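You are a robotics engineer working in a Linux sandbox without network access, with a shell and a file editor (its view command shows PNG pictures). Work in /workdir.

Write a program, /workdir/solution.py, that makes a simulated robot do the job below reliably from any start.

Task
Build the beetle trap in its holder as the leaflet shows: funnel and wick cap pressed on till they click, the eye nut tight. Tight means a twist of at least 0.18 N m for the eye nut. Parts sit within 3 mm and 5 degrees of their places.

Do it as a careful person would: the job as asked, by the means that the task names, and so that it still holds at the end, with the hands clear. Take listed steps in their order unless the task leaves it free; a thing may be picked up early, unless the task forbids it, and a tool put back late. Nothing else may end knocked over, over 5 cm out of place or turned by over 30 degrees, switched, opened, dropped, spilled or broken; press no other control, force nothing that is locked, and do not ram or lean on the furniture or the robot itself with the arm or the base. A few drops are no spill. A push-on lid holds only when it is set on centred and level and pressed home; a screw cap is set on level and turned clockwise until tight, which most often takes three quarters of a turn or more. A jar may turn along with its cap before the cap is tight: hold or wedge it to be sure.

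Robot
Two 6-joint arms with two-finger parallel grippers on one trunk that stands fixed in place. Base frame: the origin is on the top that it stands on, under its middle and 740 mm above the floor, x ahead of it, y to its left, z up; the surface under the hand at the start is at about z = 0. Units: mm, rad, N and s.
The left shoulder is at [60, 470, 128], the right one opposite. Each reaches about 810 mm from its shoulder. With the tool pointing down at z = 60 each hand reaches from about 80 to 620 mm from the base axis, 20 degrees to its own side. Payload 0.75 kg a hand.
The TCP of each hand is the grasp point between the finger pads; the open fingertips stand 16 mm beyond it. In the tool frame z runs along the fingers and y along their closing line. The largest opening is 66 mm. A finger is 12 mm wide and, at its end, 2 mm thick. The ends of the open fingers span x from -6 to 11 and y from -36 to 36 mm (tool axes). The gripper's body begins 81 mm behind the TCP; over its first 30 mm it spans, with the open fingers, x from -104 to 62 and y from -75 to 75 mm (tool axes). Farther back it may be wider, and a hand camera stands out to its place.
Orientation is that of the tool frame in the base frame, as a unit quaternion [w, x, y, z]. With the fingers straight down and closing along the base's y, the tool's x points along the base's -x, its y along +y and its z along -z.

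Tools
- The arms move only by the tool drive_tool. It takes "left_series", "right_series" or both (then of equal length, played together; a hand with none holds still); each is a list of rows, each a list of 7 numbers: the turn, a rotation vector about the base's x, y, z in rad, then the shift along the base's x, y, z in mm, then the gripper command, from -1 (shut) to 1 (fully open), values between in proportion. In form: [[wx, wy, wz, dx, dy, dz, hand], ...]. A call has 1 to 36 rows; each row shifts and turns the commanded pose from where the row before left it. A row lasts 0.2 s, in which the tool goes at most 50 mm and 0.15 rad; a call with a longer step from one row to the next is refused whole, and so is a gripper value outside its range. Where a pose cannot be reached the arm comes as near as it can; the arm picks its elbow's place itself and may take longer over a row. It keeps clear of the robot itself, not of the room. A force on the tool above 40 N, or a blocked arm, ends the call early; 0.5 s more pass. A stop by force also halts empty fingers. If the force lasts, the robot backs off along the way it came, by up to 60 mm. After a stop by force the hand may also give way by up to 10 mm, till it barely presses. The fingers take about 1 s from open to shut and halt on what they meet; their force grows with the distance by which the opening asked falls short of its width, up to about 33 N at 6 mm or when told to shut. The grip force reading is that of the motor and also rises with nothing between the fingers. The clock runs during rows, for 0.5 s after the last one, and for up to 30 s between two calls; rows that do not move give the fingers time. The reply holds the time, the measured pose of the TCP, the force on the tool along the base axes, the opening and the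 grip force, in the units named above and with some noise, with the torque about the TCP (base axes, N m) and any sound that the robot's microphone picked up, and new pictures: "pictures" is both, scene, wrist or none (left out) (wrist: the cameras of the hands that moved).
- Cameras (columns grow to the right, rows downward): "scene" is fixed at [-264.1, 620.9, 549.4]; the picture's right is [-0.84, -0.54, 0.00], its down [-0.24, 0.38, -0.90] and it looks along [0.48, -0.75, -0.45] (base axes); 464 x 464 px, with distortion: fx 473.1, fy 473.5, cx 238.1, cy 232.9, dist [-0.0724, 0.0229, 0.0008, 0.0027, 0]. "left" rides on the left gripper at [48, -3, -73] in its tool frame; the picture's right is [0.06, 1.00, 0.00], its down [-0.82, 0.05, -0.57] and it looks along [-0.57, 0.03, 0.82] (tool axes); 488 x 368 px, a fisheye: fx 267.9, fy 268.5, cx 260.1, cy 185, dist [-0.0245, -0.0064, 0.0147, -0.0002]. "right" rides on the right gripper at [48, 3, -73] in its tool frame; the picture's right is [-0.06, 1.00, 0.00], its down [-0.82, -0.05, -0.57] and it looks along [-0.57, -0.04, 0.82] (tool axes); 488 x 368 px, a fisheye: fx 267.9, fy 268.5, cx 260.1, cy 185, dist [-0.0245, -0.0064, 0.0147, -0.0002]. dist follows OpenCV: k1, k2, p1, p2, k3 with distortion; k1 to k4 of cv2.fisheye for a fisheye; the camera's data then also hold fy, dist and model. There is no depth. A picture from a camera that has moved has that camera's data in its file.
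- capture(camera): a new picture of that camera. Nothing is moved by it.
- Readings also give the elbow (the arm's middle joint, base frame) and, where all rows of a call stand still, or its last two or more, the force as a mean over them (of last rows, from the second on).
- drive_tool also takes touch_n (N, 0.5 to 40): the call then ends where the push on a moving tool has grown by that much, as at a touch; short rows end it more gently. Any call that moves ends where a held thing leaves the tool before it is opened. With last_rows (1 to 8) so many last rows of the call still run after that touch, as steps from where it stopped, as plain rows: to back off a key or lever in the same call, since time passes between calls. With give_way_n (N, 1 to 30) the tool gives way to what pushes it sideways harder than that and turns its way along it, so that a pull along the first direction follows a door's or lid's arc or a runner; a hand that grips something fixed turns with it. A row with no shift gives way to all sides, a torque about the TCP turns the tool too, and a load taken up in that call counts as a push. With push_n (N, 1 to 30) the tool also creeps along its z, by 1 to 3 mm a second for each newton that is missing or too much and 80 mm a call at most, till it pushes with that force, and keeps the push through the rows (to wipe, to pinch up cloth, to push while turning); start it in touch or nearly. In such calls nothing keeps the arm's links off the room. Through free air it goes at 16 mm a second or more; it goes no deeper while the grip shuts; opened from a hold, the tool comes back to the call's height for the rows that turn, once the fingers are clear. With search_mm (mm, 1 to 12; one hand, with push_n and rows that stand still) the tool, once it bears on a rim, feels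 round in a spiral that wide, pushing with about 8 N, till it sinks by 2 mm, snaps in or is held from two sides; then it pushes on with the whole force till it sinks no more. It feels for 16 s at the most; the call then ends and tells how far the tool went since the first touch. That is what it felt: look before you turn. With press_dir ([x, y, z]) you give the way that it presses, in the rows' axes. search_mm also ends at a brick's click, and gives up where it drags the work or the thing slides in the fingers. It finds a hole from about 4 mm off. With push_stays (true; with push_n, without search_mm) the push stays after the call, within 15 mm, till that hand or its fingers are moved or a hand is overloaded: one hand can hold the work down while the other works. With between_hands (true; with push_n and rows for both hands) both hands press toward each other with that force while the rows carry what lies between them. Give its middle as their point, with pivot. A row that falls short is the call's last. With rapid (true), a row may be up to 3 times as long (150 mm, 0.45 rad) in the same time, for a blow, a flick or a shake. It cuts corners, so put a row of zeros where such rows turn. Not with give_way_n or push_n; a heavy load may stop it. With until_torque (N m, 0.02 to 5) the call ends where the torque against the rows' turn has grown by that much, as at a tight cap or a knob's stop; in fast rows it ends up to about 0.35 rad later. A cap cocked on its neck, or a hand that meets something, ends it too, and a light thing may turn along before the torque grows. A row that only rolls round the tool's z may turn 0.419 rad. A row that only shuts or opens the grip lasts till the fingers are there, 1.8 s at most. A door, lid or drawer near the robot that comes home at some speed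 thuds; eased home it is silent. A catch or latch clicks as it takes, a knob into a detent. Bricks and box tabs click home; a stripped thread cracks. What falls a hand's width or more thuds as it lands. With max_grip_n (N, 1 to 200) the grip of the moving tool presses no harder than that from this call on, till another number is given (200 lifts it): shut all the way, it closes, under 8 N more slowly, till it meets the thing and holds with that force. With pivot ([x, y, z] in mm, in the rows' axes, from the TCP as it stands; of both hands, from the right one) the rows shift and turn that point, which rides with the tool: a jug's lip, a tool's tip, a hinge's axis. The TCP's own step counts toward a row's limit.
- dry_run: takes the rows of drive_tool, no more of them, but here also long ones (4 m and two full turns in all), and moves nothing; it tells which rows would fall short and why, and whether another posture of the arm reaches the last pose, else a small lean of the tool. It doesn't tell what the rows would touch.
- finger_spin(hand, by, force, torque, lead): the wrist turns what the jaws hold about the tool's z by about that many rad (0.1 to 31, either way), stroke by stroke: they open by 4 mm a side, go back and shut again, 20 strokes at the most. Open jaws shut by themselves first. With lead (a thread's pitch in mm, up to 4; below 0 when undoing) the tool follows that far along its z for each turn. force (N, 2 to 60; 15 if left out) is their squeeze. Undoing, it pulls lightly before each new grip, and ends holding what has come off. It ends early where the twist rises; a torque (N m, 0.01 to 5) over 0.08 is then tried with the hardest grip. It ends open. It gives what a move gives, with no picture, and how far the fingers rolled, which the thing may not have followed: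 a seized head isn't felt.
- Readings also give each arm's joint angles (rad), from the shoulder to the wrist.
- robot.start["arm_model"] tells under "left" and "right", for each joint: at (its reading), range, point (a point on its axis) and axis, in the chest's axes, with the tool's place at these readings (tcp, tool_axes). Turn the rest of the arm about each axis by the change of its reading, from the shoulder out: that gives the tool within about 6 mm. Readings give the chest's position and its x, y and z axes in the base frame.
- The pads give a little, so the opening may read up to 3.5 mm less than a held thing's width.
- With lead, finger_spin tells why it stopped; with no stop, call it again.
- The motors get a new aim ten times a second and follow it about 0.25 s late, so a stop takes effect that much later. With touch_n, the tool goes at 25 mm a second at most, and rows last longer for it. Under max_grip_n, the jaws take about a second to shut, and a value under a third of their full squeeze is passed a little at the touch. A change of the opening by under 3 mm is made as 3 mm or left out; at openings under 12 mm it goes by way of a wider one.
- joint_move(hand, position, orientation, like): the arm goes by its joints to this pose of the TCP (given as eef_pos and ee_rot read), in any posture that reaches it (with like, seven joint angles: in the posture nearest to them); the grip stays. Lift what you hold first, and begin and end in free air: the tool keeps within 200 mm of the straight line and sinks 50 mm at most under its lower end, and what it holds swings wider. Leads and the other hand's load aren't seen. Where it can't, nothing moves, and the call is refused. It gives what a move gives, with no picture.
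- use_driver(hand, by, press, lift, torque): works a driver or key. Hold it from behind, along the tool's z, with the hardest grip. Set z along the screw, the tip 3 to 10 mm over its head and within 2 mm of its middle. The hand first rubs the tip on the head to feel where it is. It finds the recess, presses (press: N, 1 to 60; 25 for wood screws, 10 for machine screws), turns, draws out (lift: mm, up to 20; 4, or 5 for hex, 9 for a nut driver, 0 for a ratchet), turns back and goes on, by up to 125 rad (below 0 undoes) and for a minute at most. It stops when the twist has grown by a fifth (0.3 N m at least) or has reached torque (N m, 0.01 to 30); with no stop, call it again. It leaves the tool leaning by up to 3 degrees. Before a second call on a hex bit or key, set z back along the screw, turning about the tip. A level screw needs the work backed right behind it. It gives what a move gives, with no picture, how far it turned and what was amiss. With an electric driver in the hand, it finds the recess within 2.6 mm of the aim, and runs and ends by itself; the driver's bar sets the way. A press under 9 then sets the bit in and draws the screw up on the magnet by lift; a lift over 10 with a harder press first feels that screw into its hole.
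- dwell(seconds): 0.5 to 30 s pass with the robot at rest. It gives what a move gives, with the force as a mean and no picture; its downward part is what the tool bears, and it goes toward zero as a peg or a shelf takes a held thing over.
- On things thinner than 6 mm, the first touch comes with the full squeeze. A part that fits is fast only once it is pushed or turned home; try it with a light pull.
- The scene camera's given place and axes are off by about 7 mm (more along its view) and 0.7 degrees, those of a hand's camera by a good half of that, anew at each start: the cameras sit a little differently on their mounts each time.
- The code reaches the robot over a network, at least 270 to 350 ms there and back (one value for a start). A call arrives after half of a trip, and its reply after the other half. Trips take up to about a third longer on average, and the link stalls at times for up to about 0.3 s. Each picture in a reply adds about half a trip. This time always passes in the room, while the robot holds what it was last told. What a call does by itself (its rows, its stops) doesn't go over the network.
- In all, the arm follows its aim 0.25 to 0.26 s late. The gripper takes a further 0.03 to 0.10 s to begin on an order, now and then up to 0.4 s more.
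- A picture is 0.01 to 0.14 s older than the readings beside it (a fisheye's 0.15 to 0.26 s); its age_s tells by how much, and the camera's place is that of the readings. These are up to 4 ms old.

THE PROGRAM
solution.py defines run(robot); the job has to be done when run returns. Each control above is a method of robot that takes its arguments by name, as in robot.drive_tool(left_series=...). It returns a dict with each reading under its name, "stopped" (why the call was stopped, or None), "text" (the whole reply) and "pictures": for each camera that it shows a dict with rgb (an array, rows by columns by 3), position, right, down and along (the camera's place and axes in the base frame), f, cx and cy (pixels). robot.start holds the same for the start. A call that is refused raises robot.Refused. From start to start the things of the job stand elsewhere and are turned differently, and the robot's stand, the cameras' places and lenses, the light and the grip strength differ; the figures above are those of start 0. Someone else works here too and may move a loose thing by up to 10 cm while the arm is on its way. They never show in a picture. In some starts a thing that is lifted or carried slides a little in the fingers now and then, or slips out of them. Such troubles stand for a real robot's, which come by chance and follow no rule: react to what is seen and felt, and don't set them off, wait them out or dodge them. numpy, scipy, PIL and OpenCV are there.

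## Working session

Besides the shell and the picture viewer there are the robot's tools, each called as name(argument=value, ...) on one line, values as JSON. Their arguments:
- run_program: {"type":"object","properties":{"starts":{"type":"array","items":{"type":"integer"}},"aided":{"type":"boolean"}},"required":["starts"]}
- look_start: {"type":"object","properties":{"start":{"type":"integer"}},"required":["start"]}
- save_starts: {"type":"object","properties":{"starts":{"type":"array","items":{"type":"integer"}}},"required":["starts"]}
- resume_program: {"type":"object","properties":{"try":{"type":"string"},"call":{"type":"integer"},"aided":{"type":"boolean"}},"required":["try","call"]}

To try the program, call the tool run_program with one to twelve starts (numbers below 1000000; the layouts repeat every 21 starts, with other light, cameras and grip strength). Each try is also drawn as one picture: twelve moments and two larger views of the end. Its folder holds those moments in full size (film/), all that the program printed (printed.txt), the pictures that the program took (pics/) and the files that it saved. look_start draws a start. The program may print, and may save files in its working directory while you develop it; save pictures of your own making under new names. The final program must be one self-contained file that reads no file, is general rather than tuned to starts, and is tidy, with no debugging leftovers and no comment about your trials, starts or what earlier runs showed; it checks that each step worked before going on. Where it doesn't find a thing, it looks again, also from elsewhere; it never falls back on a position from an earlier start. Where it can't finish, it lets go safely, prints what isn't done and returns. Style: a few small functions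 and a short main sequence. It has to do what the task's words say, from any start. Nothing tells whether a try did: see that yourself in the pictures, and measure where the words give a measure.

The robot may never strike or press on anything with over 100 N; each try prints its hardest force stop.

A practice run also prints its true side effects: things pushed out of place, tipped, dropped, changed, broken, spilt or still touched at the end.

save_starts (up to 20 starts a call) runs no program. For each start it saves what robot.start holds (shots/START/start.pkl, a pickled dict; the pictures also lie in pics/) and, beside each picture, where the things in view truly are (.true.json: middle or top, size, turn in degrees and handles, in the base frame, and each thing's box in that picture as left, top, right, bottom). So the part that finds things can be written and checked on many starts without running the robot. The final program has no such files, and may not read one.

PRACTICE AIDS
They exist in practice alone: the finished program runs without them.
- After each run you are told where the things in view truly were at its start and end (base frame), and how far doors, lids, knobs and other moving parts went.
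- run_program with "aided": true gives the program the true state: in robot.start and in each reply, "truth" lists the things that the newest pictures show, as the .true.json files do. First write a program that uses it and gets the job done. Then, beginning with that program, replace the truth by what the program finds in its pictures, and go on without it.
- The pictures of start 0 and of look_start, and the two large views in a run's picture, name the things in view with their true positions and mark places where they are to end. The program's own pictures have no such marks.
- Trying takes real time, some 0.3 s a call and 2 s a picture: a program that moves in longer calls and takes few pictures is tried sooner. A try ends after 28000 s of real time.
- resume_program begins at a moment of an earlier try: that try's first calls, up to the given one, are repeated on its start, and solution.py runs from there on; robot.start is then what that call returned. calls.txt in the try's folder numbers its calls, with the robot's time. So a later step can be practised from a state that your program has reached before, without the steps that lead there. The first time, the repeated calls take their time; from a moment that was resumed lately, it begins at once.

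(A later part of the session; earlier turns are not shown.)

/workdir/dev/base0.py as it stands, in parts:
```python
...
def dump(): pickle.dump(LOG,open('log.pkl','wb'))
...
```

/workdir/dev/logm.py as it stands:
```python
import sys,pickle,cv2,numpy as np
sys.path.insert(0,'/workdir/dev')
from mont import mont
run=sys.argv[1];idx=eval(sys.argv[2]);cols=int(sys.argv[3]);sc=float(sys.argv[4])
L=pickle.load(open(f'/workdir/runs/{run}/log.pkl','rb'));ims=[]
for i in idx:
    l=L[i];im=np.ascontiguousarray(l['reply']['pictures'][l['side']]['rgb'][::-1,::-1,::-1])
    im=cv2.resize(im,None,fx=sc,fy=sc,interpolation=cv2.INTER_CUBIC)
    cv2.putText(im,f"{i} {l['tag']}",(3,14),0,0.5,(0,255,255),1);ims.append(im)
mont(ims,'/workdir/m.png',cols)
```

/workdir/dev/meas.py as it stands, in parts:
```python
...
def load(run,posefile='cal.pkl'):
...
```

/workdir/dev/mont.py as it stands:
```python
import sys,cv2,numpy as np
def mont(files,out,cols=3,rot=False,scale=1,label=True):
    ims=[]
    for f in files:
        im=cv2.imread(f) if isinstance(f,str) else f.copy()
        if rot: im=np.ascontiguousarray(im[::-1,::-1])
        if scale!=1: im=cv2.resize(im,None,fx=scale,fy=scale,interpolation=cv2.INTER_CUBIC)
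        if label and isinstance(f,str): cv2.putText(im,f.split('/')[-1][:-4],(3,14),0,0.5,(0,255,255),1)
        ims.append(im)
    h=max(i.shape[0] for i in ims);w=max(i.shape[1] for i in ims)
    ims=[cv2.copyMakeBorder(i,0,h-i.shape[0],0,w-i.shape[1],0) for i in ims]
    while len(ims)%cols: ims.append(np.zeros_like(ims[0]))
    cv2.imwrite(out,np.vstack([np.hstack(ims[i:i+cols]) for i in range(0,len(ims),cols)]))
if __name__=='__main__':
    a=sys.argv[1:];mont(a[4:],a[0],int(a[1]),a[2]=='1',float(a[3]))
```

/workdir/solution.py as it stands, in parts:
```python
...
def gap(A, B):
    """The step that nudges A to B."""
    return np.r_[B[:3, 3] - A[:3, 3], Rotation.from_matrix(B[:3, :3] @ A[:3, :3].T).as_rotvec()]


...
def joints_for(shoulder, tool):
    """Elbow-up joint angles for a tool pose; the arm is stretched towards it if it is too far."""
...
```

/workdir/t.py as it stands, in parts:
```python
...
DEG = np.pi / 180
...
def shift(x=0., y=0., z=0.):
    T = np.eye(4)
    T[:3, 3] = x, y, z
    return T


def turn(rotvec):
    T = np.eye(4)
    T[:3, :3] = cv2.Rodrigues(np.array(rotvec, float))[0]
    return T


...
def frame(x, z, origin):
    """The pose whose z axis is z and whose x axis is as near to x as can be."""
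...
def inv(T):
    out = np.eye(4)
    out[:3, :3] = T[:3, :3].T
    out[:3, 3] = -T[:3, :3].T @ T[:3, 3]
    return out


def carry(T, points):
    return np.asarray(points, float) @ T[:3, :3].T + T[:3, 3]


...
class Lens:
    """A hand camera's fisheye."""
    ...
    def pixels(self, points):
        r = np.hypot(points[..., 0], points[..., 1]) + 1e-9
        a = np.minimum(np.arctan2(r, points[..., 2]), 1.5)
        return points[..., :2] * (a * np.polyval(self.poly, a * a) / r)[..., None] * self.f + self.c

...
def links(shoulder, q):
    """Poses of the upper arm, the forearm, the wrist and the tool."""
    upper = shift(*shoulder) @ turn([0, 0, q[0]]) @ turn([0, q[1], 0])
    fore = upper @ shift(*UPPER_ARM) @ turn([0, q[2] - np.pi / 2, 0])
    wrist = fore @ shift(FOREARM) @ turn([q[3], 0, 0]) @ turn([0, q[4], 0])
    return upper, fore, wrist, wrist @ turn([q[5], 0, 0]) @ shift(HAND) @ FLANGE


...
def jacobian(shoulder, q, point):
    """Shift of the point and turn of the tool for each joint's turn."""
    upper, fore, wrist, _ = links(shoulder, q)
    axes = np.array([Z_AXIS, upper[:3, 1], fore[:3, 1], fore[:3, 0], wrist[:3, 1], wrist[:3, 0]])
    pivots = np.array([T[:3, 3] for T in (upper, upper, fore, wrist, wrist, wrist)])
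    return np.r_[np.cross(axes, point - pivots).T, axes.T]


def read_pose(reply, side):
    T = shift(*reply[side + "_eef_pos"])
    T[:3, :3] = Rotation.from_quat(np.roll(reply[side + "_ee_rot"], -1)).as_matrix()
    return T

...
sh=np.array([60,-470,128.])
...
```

View /workdir/m.png

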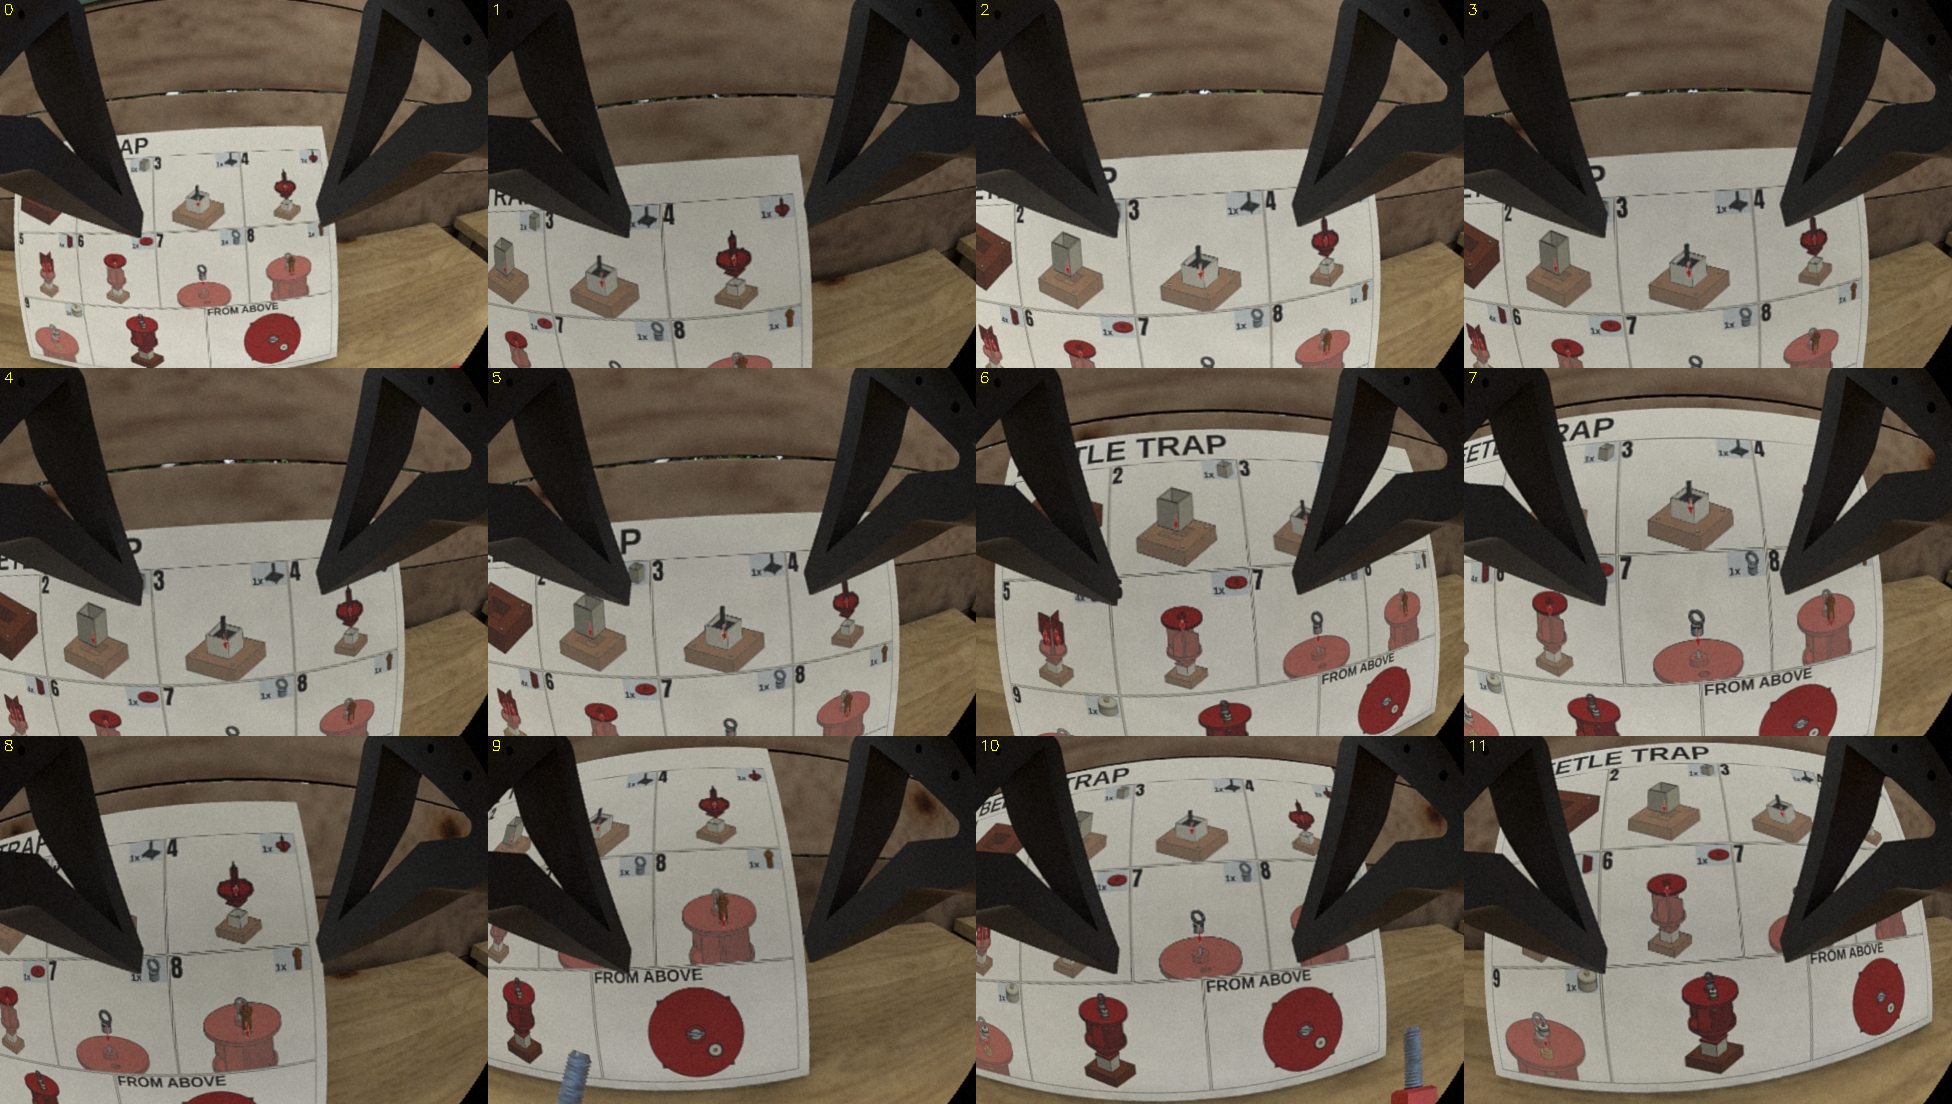

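```bash
cd /workdir && cat > dev/pick_survey.py <<'E'
import pickle,sys
for f in('00_head','10_geometry','30_kinematics'):exec(open(f'/workdir/src/{f}.py').read())
np.set_printoptions(precision=2,suppress=True,linewidth=170)
L=pickle.load(open('runs/005_start0/log.pkl','rb'))
ims=np.array([l['reply']['pictures']['right']['rgb'].max(2) for l in L if l['side']=='right'])
mask=cv2.dilate((np.percentile(ims,85,axis=0)<95).astype(np.uint8),np.ones((21,21),np.uint8));lens=Lens(L[0]['reply']['pictures']['right'])
MOUNT=shift(47.2,2.85,-72.95)@turn([-0.470,-0.497,1.574])
HP=np.array([[x,y,z] for x in(-104,62) for y in(-75,75) for z in(-81,-150)]+[[0,36,16],[0,-36,16]])
def plan(side,N,seed):
    rng=np.random.default_rng(seed);s=1 if side=='left' else -1;sh=np.array([60,470*s,128.])
    gx,gy=np.meshgrid(np.arange(-60,560,30),np.arange(-720,400,30));G=np.c_[gx.ravel(),gy.ravel(),gx.ravel()*0+20]
    G=G[(np.hypot(G[:,0]-60,abs(G[:,1])-470)>130)&(np.hypot(G[:,0],G[:,1])>70)]
    G=G[(G[:,1]<40)&((G[:,0]>120)|(G[:,1]>-400))] if s<0 else G[(G[:,1]>-120)&(G[:,0]>30)&(G[:,0]<500)]
    C=[]
    while len(C)<2500:
        q=np.round(rng.uniform([-40,-45,35,-40,50,-150],[110,35,125,40,120,150])/5)*5
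        if s>0:q[0]*=-1
        up,fo,wr,T=links(sh,q*DEG);P=carry(T,HP)
        if P[:,2].min()<255 or T[2,3]>330 or T[2,2]>-.72:continue
        if ((P[:,0]>430)&(P[:,2]<300)&(P[:,1]>-460)).any() or P[:,0].max()>560 or P[:,0].min()<-60:continue
        if min(np.hypot(*T[:2,3]),np.hypot(*wr[:2,3]))<215 or np.hypot(*(T[:2,3]-sh[:2]))<200:continue
        cam=T@MOUNT;X=carry(inv(cam),G);uv=lens.pixels(X);ok=(uv>8).all(1)&(uv<[480,360]).all(1)
        ok[ok]=mask[uv[ok,1].astype(int),uv[ok,0].astype(int)]==0
        d=np.linalg.norm(X,axis=1);w=ok*np.clip((400/(d*d/cam[2,3]))**2,0,1)
        J=jacobian(sh,q*DEG,cam[:3,3]);R=T[:3,:3];Z=np.zeros((3,3))
        B=np.c_[J*2*DEG,np.r_[R*4,Z],np.r_[Z,R*.4*DEG],np.r_[np.eye(3)*3,Z]]
        B=B/np.r_[.5,.5,.4,.0015,.0015,.001][:,None]*min(1,w.sum()/60)
        C.append((q,w,B.T@B,cam,T))
    def score(S):
        cov=sum(C[i][1] for i in S);return 60*(1-np.exp(-cov/1.3)).mean()+np.linalg.slogdet(np.eye(15)+sum(C[i][2] for i in S))[1]*.5
    S=list(range(N))
    for _ in range(3):
        for k in range(N):S[k]=max(range(len(C)),key=lambda i:score(S[:k]+[i]+S[k+1:]))
    cov=sum(C[i][1] for i in S);print(side,score(S),np.percentile(cov,[0,5,25,50]),G[np.argsort(cov)[:5],:2].tolist())
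    S.sort(key=lambda i:C[i][0][0]*-s)
    for i in S:print(tuple(C[i][0].astype(int).tolist()),C[i][4][:3,3].round(),C[i][4][:3,2],C[i][3][:3,2],C[i][1].sum().round())
plan('right',14,0);plan('left',11,0)
E
python3 dev/pick_survey.py; python3 - <<'E'
import pickle,sys
for f in('00_head','10_geometry','30_kinematics'):exec(open(f'/workdir/src/{f}.py').read())
np.set_printoptions(precision=3,suppress=True,linewidth=170)
for s in (0,1,5,9):
    d=pickle.load(open(f'/workdir/shots/{s}/start.pkl','rb'))
    for side in('left','right'):
        p=d['pictures'][side];C=frame(p['right'],p['along'],p['position']);M=inv(read_pose(d,side))@C
        print(s,side,M[:3,3],Rotation.from_matrix(M[:3,:3]).as_rotvec(),p['f'],p['cx'],p['cy'],p['dist'])
print(d.keys(),p.keys())
E
```

```text
right 108.88005312331617 [1.66 3.1  3.91 4.64] [[-60, -390], [540, -150], [540, -420], [540, -390], [-60, -60]]
(-40, -45, 125, 15, 60, 145) [ 283. -598.  287.] [ 0.63 -0.24 -0.74] [ 0.09 -0.14 -0.99] 122.0
(-30, 10, 65, 20, 105, 145) [ 437. -612.  302.] [ 0.15  0.29 -0.94] [-0.44  0.19 -0.88] 140.0
(-30, -30, 115, 40, 95, 65) [ 294. -457.  290.] [ 0.3   0.56 -0.77] [ 0.26 -0.   -0.97] 189.0
(-10, 0, 75, -20, 110, -120) [ 373. -590.  317.] [-0.16 -0.3  -0.94] [-0.25  0.3  -0.92] 155.0
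(25, -20, 110, -40, 85, -75) [ 359. -472.  278.] [ 0.35 -0.54 -0.76] [ 0.27  0.02 -0.96] 163.0
(30, 25, 45, 35, 110, 130) [ 397. -151.  309.] [-0.32  0.44 -0.84] [-0.31 -0.16 -0.94] 162.0
(55, 25, 45, 35, 100, 85) [246.  -8. 314.] [-0.4   0.42 -0.82] [ 0.13  0.18 -0.98] 110.0
(55, 15, 55, -30, 120, -115) [ 346. -213.  330.] [ 0.23 -0.42 -0.88] [-0.3  -0.14 -0.94] 189.0
(60, -15, 100, 30, 105, 35) [  97. -212.  288.] [-0.51  0.08 -0.86] [ 0.03  0.34 -0.94] 131.0
(65, -40, 115, 35, 85, 50) [  42. -239.  321.] [-0.39  0.51 -0.77] [ 0.2   0.61 -0.77] 93.0
(70, 10, 75, -30, 75, -125) [313. -56. 277.] [ 0.57  0.15 -0.81] [ 0.01  0.   -1.  ] 141.0
(80, -30, 115, -35, 100, 95) [ 202. -312.  280.] [ 0.54 -0.2  -0.82] [ 0.87 -0.35 -0.34] 87.0
(85, -20, 105, -30, 105, -90) [ 175. -264.  285.] [ 0.47 -0.23 -0.86] [-0.11 -0.08 -0.99] 185.0
(85, -40, 115, -40, 95, -110) [ 202. -317.  322.] [ 0.65  0.06 -0.76] [ 0.09  0.01 -1.  ] 173.0
left 108.20833933529025 [2.39 3.58 4.7  5.5 ] [[60, -90], [480, -90], [480, 210], [210, 390], [450, -90]]
(30, -45, 120, -30, 85, 85) [267. 474. 298.] [ 0.52 -0.28 -0.81] [ 0.62 -0.69 -0.38] 68.0
(-25, -15, 105, -35, 65, -120) [346. 222. 285.] [ 0.16 -0.65 -0.74] [ 0.07 -0.11 -0.99] 143.0
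(-25, -25, 110, -35, 95, -35) [214. 272. 287.] [-0.26 -0.51 -0.82] [ 0.34 -0.43 -0.84] 128.0
(-35, 10, 70, -40, 120, -100) [267. 189. 317.] [-0.63 -0.24 -0.74] [-0.25  0.18 -0.95] 142.0
(-45, 10, 75, -35, 80, -150) [304.  66. 282.] [-0.23 -0.57 -0.79] [-0.36 -0.   -0.93] 140.0
(-55, 20, 50, -25, 115, -60) [237.  84. 309.] [-0.38 -0.12 -0.92] [ 0.22 -0.2  -0.96] 147.0
(-55, 20, 55, 35, 115, 140) [378. 198. 302.] [ 0.3   0.48 -0.83] [-0.3   0.49 -0.82] 92.0
(-65, 25, 40, 20, 110, 110) [315.  76. 313.] [ 0.32  0.08 -0.94] [-0.28 -0.02 -0.96] 152.0
(-70, 10, 70, 35, 85, 80) [322.  85. 308.] [ 0.61 -0.02 -0.79] [ 0.1  -0.29 -0.95] 140.0
(-105, -40, 120, 35, 75, 145) [108. 222. 301.] [ 0.43 -0.52 -0.73] [ 0.29  0.02 -0.96] 125.0
(-105, -20, 110, 40, 105, -75) [128. 243. 282.] [ 0.67  0.09 -0.74] [ 0.93 -0.21 -0.29] 71.0
0 left [ 48.093  -1.662 -73.948] [-0.489 -0.461  1.46 ] 267.9 260.1 185.0 [-0.025 -0.006  0.015 -0.   ]
0 right [ 47.078   3.055 -72.845] [-0.467 -0.498  1.574] 267.9 260.1 185.0 [-0.025 -0.006  0.015 -0.   ]
1 left [ 48.089  -1.717 -73.444] [-0.49  -0.462  1.458] 267.9 260.1 185.0 [-0.025 -0.006  0.015 -0.   ]
1 right [ 47.323   3.01  -72.756] [-0.468 -0.499  1.573] 267.9 260.1 185.0 [-0.025 -0.006  0.015 -0.   ]
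5 left [ 48.041  -2.    -73.823] [-0.491 -0.46   1.458] 267.9 260.1 185.0 [-0.025 -0.006  0.015 -0.   ]
5 right [ 47.185   2.608 -72.936] [-0.469 -0.496  1.572] 267.9 260.1 185.0 [-0.025 -0.006  0.015 -0.   ]
9 left [ 47.894  -1.557 -73.623] [-0.489 -0.461  1.459] 267.9 260.1 185.0 [-0.025 -0.006  0.015 -0.   ]
9 right [ 47.222   3.102 -72.644] [-0.468 -0.498  1.575] 267.9 260.1 185.0 [-0.025 -0.006  0.015 -0.   ]
dict_keys(['stopped', 'text', 't', 'left_eef_pos', 'left_ee_rot', 'left_wrist_force', 'left_torque', 'left_grip_width', 'left_gripper_force', 'left_joint angles', 'left_elbow', 'right_eef_pos', 'right_ee_rot', 'right_wrist_force', 'right_torque', 'right_grip_width', 'right_gripper_force', 'right_joint angles', 'right_elbow', 'chest position', 'chest axes', 'pictures', 'arm_model']) dict_keys(['position', 'right', 'down', 'along', 'f', 'cx', 'cy', 'fy', 'dist', 'model', 'age_s', 'rgb'])
```

```bash
cd /workdir && cat > dev/s1.py <<'E'
import pickle
def camera_pose(picture):
    return frame(picture["right"], picture["along"], picture["position"])
SURVEY = {"right": [(85, -40, 115, -40, 95, -110), (85, -20, 105, -30, 105, -90), (70, 10, 75, -30, 75, -125), (55, 15, 55, -30, 120, -115),
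 (25, -20, 110, -40, 85, -75), (-10, 0, 75, -20, 110, -120), (-30, -30, 115, 40, 95, 65), (-30, 10, 65, 20, 105, 145), (-40, -45, 125, 15, 60, 145),
 (30, 25, 45, 35, 110, 130), (55, 25, 45, 35, 100, 85), (80, -30, 115, -35, 100, 95), (65, -40, 115, 35, 85, 50), (60, -15, 100, 30, 105, 35)],
 "left": [(-25, -25, 110, -35, 95, -35), (-25, -15, 105, -35, 65, -120), (-45, 10, 75, -35, 80, -150), (-35, 10, 70, -40, 120, -100), (-55, 20, 50, -25, 115, -60),
 (-105, -20, 110, 40, 105, -75), (-105, -40, 120, 35, 75, 145), (-70, 10, 70, 35, 85, 80), (-65, 25, 40, 20, 110, 110), (-55, 20, 55, 35, 115, 140), (30, -45, 120, -30, 85, 85)]}
LOG=[]
class A:
    def __init__(s,robot,side):
        s.r,s.side=robot,side;s.sh=np.array([60,470 if side=='left' else -470,128.]);s.last=robot.start;s.aim=read_pose(s.last,side);s.g=1
    def goq(s,q):
        q0=joints_for(s.sh,s.aim);n=1
        while True:
            P=[links(s.sh,q0+(q-q0)*t)[3] for t in np.linspace(0,1,n+1)];G=np.array([gap(a,b) for a,b in zip(P,P[1:])])
            if np.linalg.norm(G[:,:3],axis=1).max()<45 and np.linalg.norm(G[:,3:],axis=1).max()<.14:break
            n+=1
        rows=[[*map(float,np.r_[g[3:],g[:3]]),s.g] for g in G]+[[0]*6+[s.g]]*2
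        while rows:s.last=s.r.drive_tool(**{s.side+'_series':rows[:36]});rows=rows[36:]
        s.aim=P[-1];s.q0=q0
        if s.last['stopped']:print(s.side,q/DEG,s.last['stopped'])
    def go(s,T):s.goq(joints_for(s.sh,T))
    def snap(s,tag=''):
        r=s.r.capture(camera=s.side)
        LOG.append(dict(tag=tag,side=s.side,reply=dict(r),aim=s.aim,q0=s.q0,last={k:v for k,v in s.last.items() if k!='pictures'}))
def run(robot):
    L,R=A(robot,'left'),A(robot,'right')
    for a,sg in((L,1),(R,-1)):
        T=a.aim.copy();T[2,3]=max(T[2,3],275);a.go(T)
    R.goq(np.array([0,-40,115,0,95,0])*DEG)
    for a in(L,R):
        for q in SURVEY[a.side]:a.goq(np.array(q)*DEG);a.snap()
    pickle.dump(LOG,open('log.pkl','wb'))
    pickle.dump(robot.start,open('start.pkl','wb'))
E
cat src/00* src/10* src/30* dev/s1.py > solution.py
```

```text
(no output)
```

run_program(starts=[0,10], aided=true)

```text
start 0: the program ran to its end; ended at 100 s after 53 calls; force stops 0; side effects: none; picture: runs/012_start0/film.png
truly, at the start (base frame, mm): catch jar middle [63.0, 135.0, 38.0], turned 152.0 degrees; drain strainer middle [400.0, 70.0, 29.0], turned 140.0 degrees; trap fin middle [269.0, 228.0, 70.0], turned -9.0 degrees; trap fin middle [261.0, 183.0, 70.0], turned -9.0 degrees; trap fin middle [254.0, 139.0, 70.0], turned -9.0 degrees; trap fin middle [247.0, 94.0, 70.0], turned -9.0 degrees; trap roof middle [361.0, -419.0, 12.0], turned 63.0 degrees; lure vial middle [365.0, 201.0, 30.0], turned -74.0 degrees; trap funnel middle [372.0, -161.0, 77.0], turned 162.0 degrees; eye nut middle [265.0, -270.0, 8.0], turned -174.0 degrees; wick cap middle [201.0, -330.0, 10.0], turned -147.0 degrees; fin rack middle [234.0, 165.0, 22.0], turned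 -99.0 degrees; trap leaflet middle [624.0, -81.0, 133.0], turned -90.0 degrees
truly, at the end (base frame, mm): catch jar middle [63.0, 135.0, 38.0], turned 152.0 degrees; drain strainer middle [400.0, 70.0, 29.0], turned 140.0 degrees; trap fin middle [269.0, 228.0, 70.0], turned -9.0 degrees; trap fin middle [261.0, 183.0, 70.0], turned -9.0 degrees; trap fin middle [254.0, 139.0, 70.0], turned -9.0 degrees; trap fin middle [247.0, 94.0, 70.0], turned -9.0 degrees; trap roof middle [361.0, -419.0, 12.0], turned 63.0 degrees; lure vial middle [365.0, 201.0, 30.0], turned -74.0 degrees; trap funnel middle [372.0, -161.0, 77.0], turned 162.0 degrees; wick cap middle [201.0, -330.0, 10.0], turned -147.0 degrees; fin rack middle [234.0, 165.0, 22.0], turned -99.0 degrees

start 10: the program ran to its end; ended at 103 s after 53 calls; force stops 0; side effects: none; picture: runs/012_start10/film.png
truly, at the start (base frame, mm): catch jar middle [403.0, 284.0, 38.0], turned 170.0 degrees; drain strainer middle [182.0, -33.0, 29.0], turned 134.0 degrees; trap fin middle [203.0, 228.0, 70.0], turned -11.0 degrees; trap fin middle [195.0, 183.0, 70.0], turned -11.0 degrees; trap fin middle [187.0, 139.0, 70.0], turned -11.0 degrees; trap fin middle [178.0, 95.0, 70.0], turned -11.0 degrees; trap roof middle [333.0, -397.0, 12.0], turned -74.0 degrees; lure vial middle [274.0, -47.0, 38.0], turned 29.0 degrees; trap funnel middle [248.0, -158.0, 78.0], turned 165.0 degrees; eye nut middle [111.0, -331.0, 8.0], turned -114.0 degrees; wick cap middle [166.0, -185.0, 10.0], turned 132.0 degrees; fin rack middle [167.0, 166.0, 22.0], turned -101.0 degrees; trap leaflet middle [613.0, -19.0, 133.0], turned -86.0 degrees
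truly, at the end (base frame, mm): catch jar middle [403.0, 284.0, 38.0], turned 170.0 degrees; drain strainer middle [182.0, -33.0, 29.0], turned 134.0 degrees; trap fin middle [203.0, 228.0, 70.0], turned -11.0 degrees; trap fin middle [195.0, 183.0, 70.0], turned -11.0 degrees; trap fin middle [187.0, 139.0, 70.0], turned -11.0 degrees; trap fin middle [178.0, 95.0, 70.0], turned -11.0 degrees; trap roof middle [333.0, -397.0, 12.0], turned -74.0 degrees; lure vial middle [274.0, -47.0, 38.0], turned 29.0 degrees; trap funnel middle [248.0, -158.0, 78.0], turned 165.0 degrees; eye nut middle [111.0, -331.0, 8.0], turned -114.0 degrees; wick cap middle [166.0, -185.0, 10.0], turned 132.0 degrees; fin rack middle [167.0, 166.0, 22.0], turned -101.0 degrees
```

```bash
cd /workdir; cat runs/012_start10/printed.txt; python3 dev/logm.py 012_start10 "range(25)" 5 0.8
```

```text
(no output)
```

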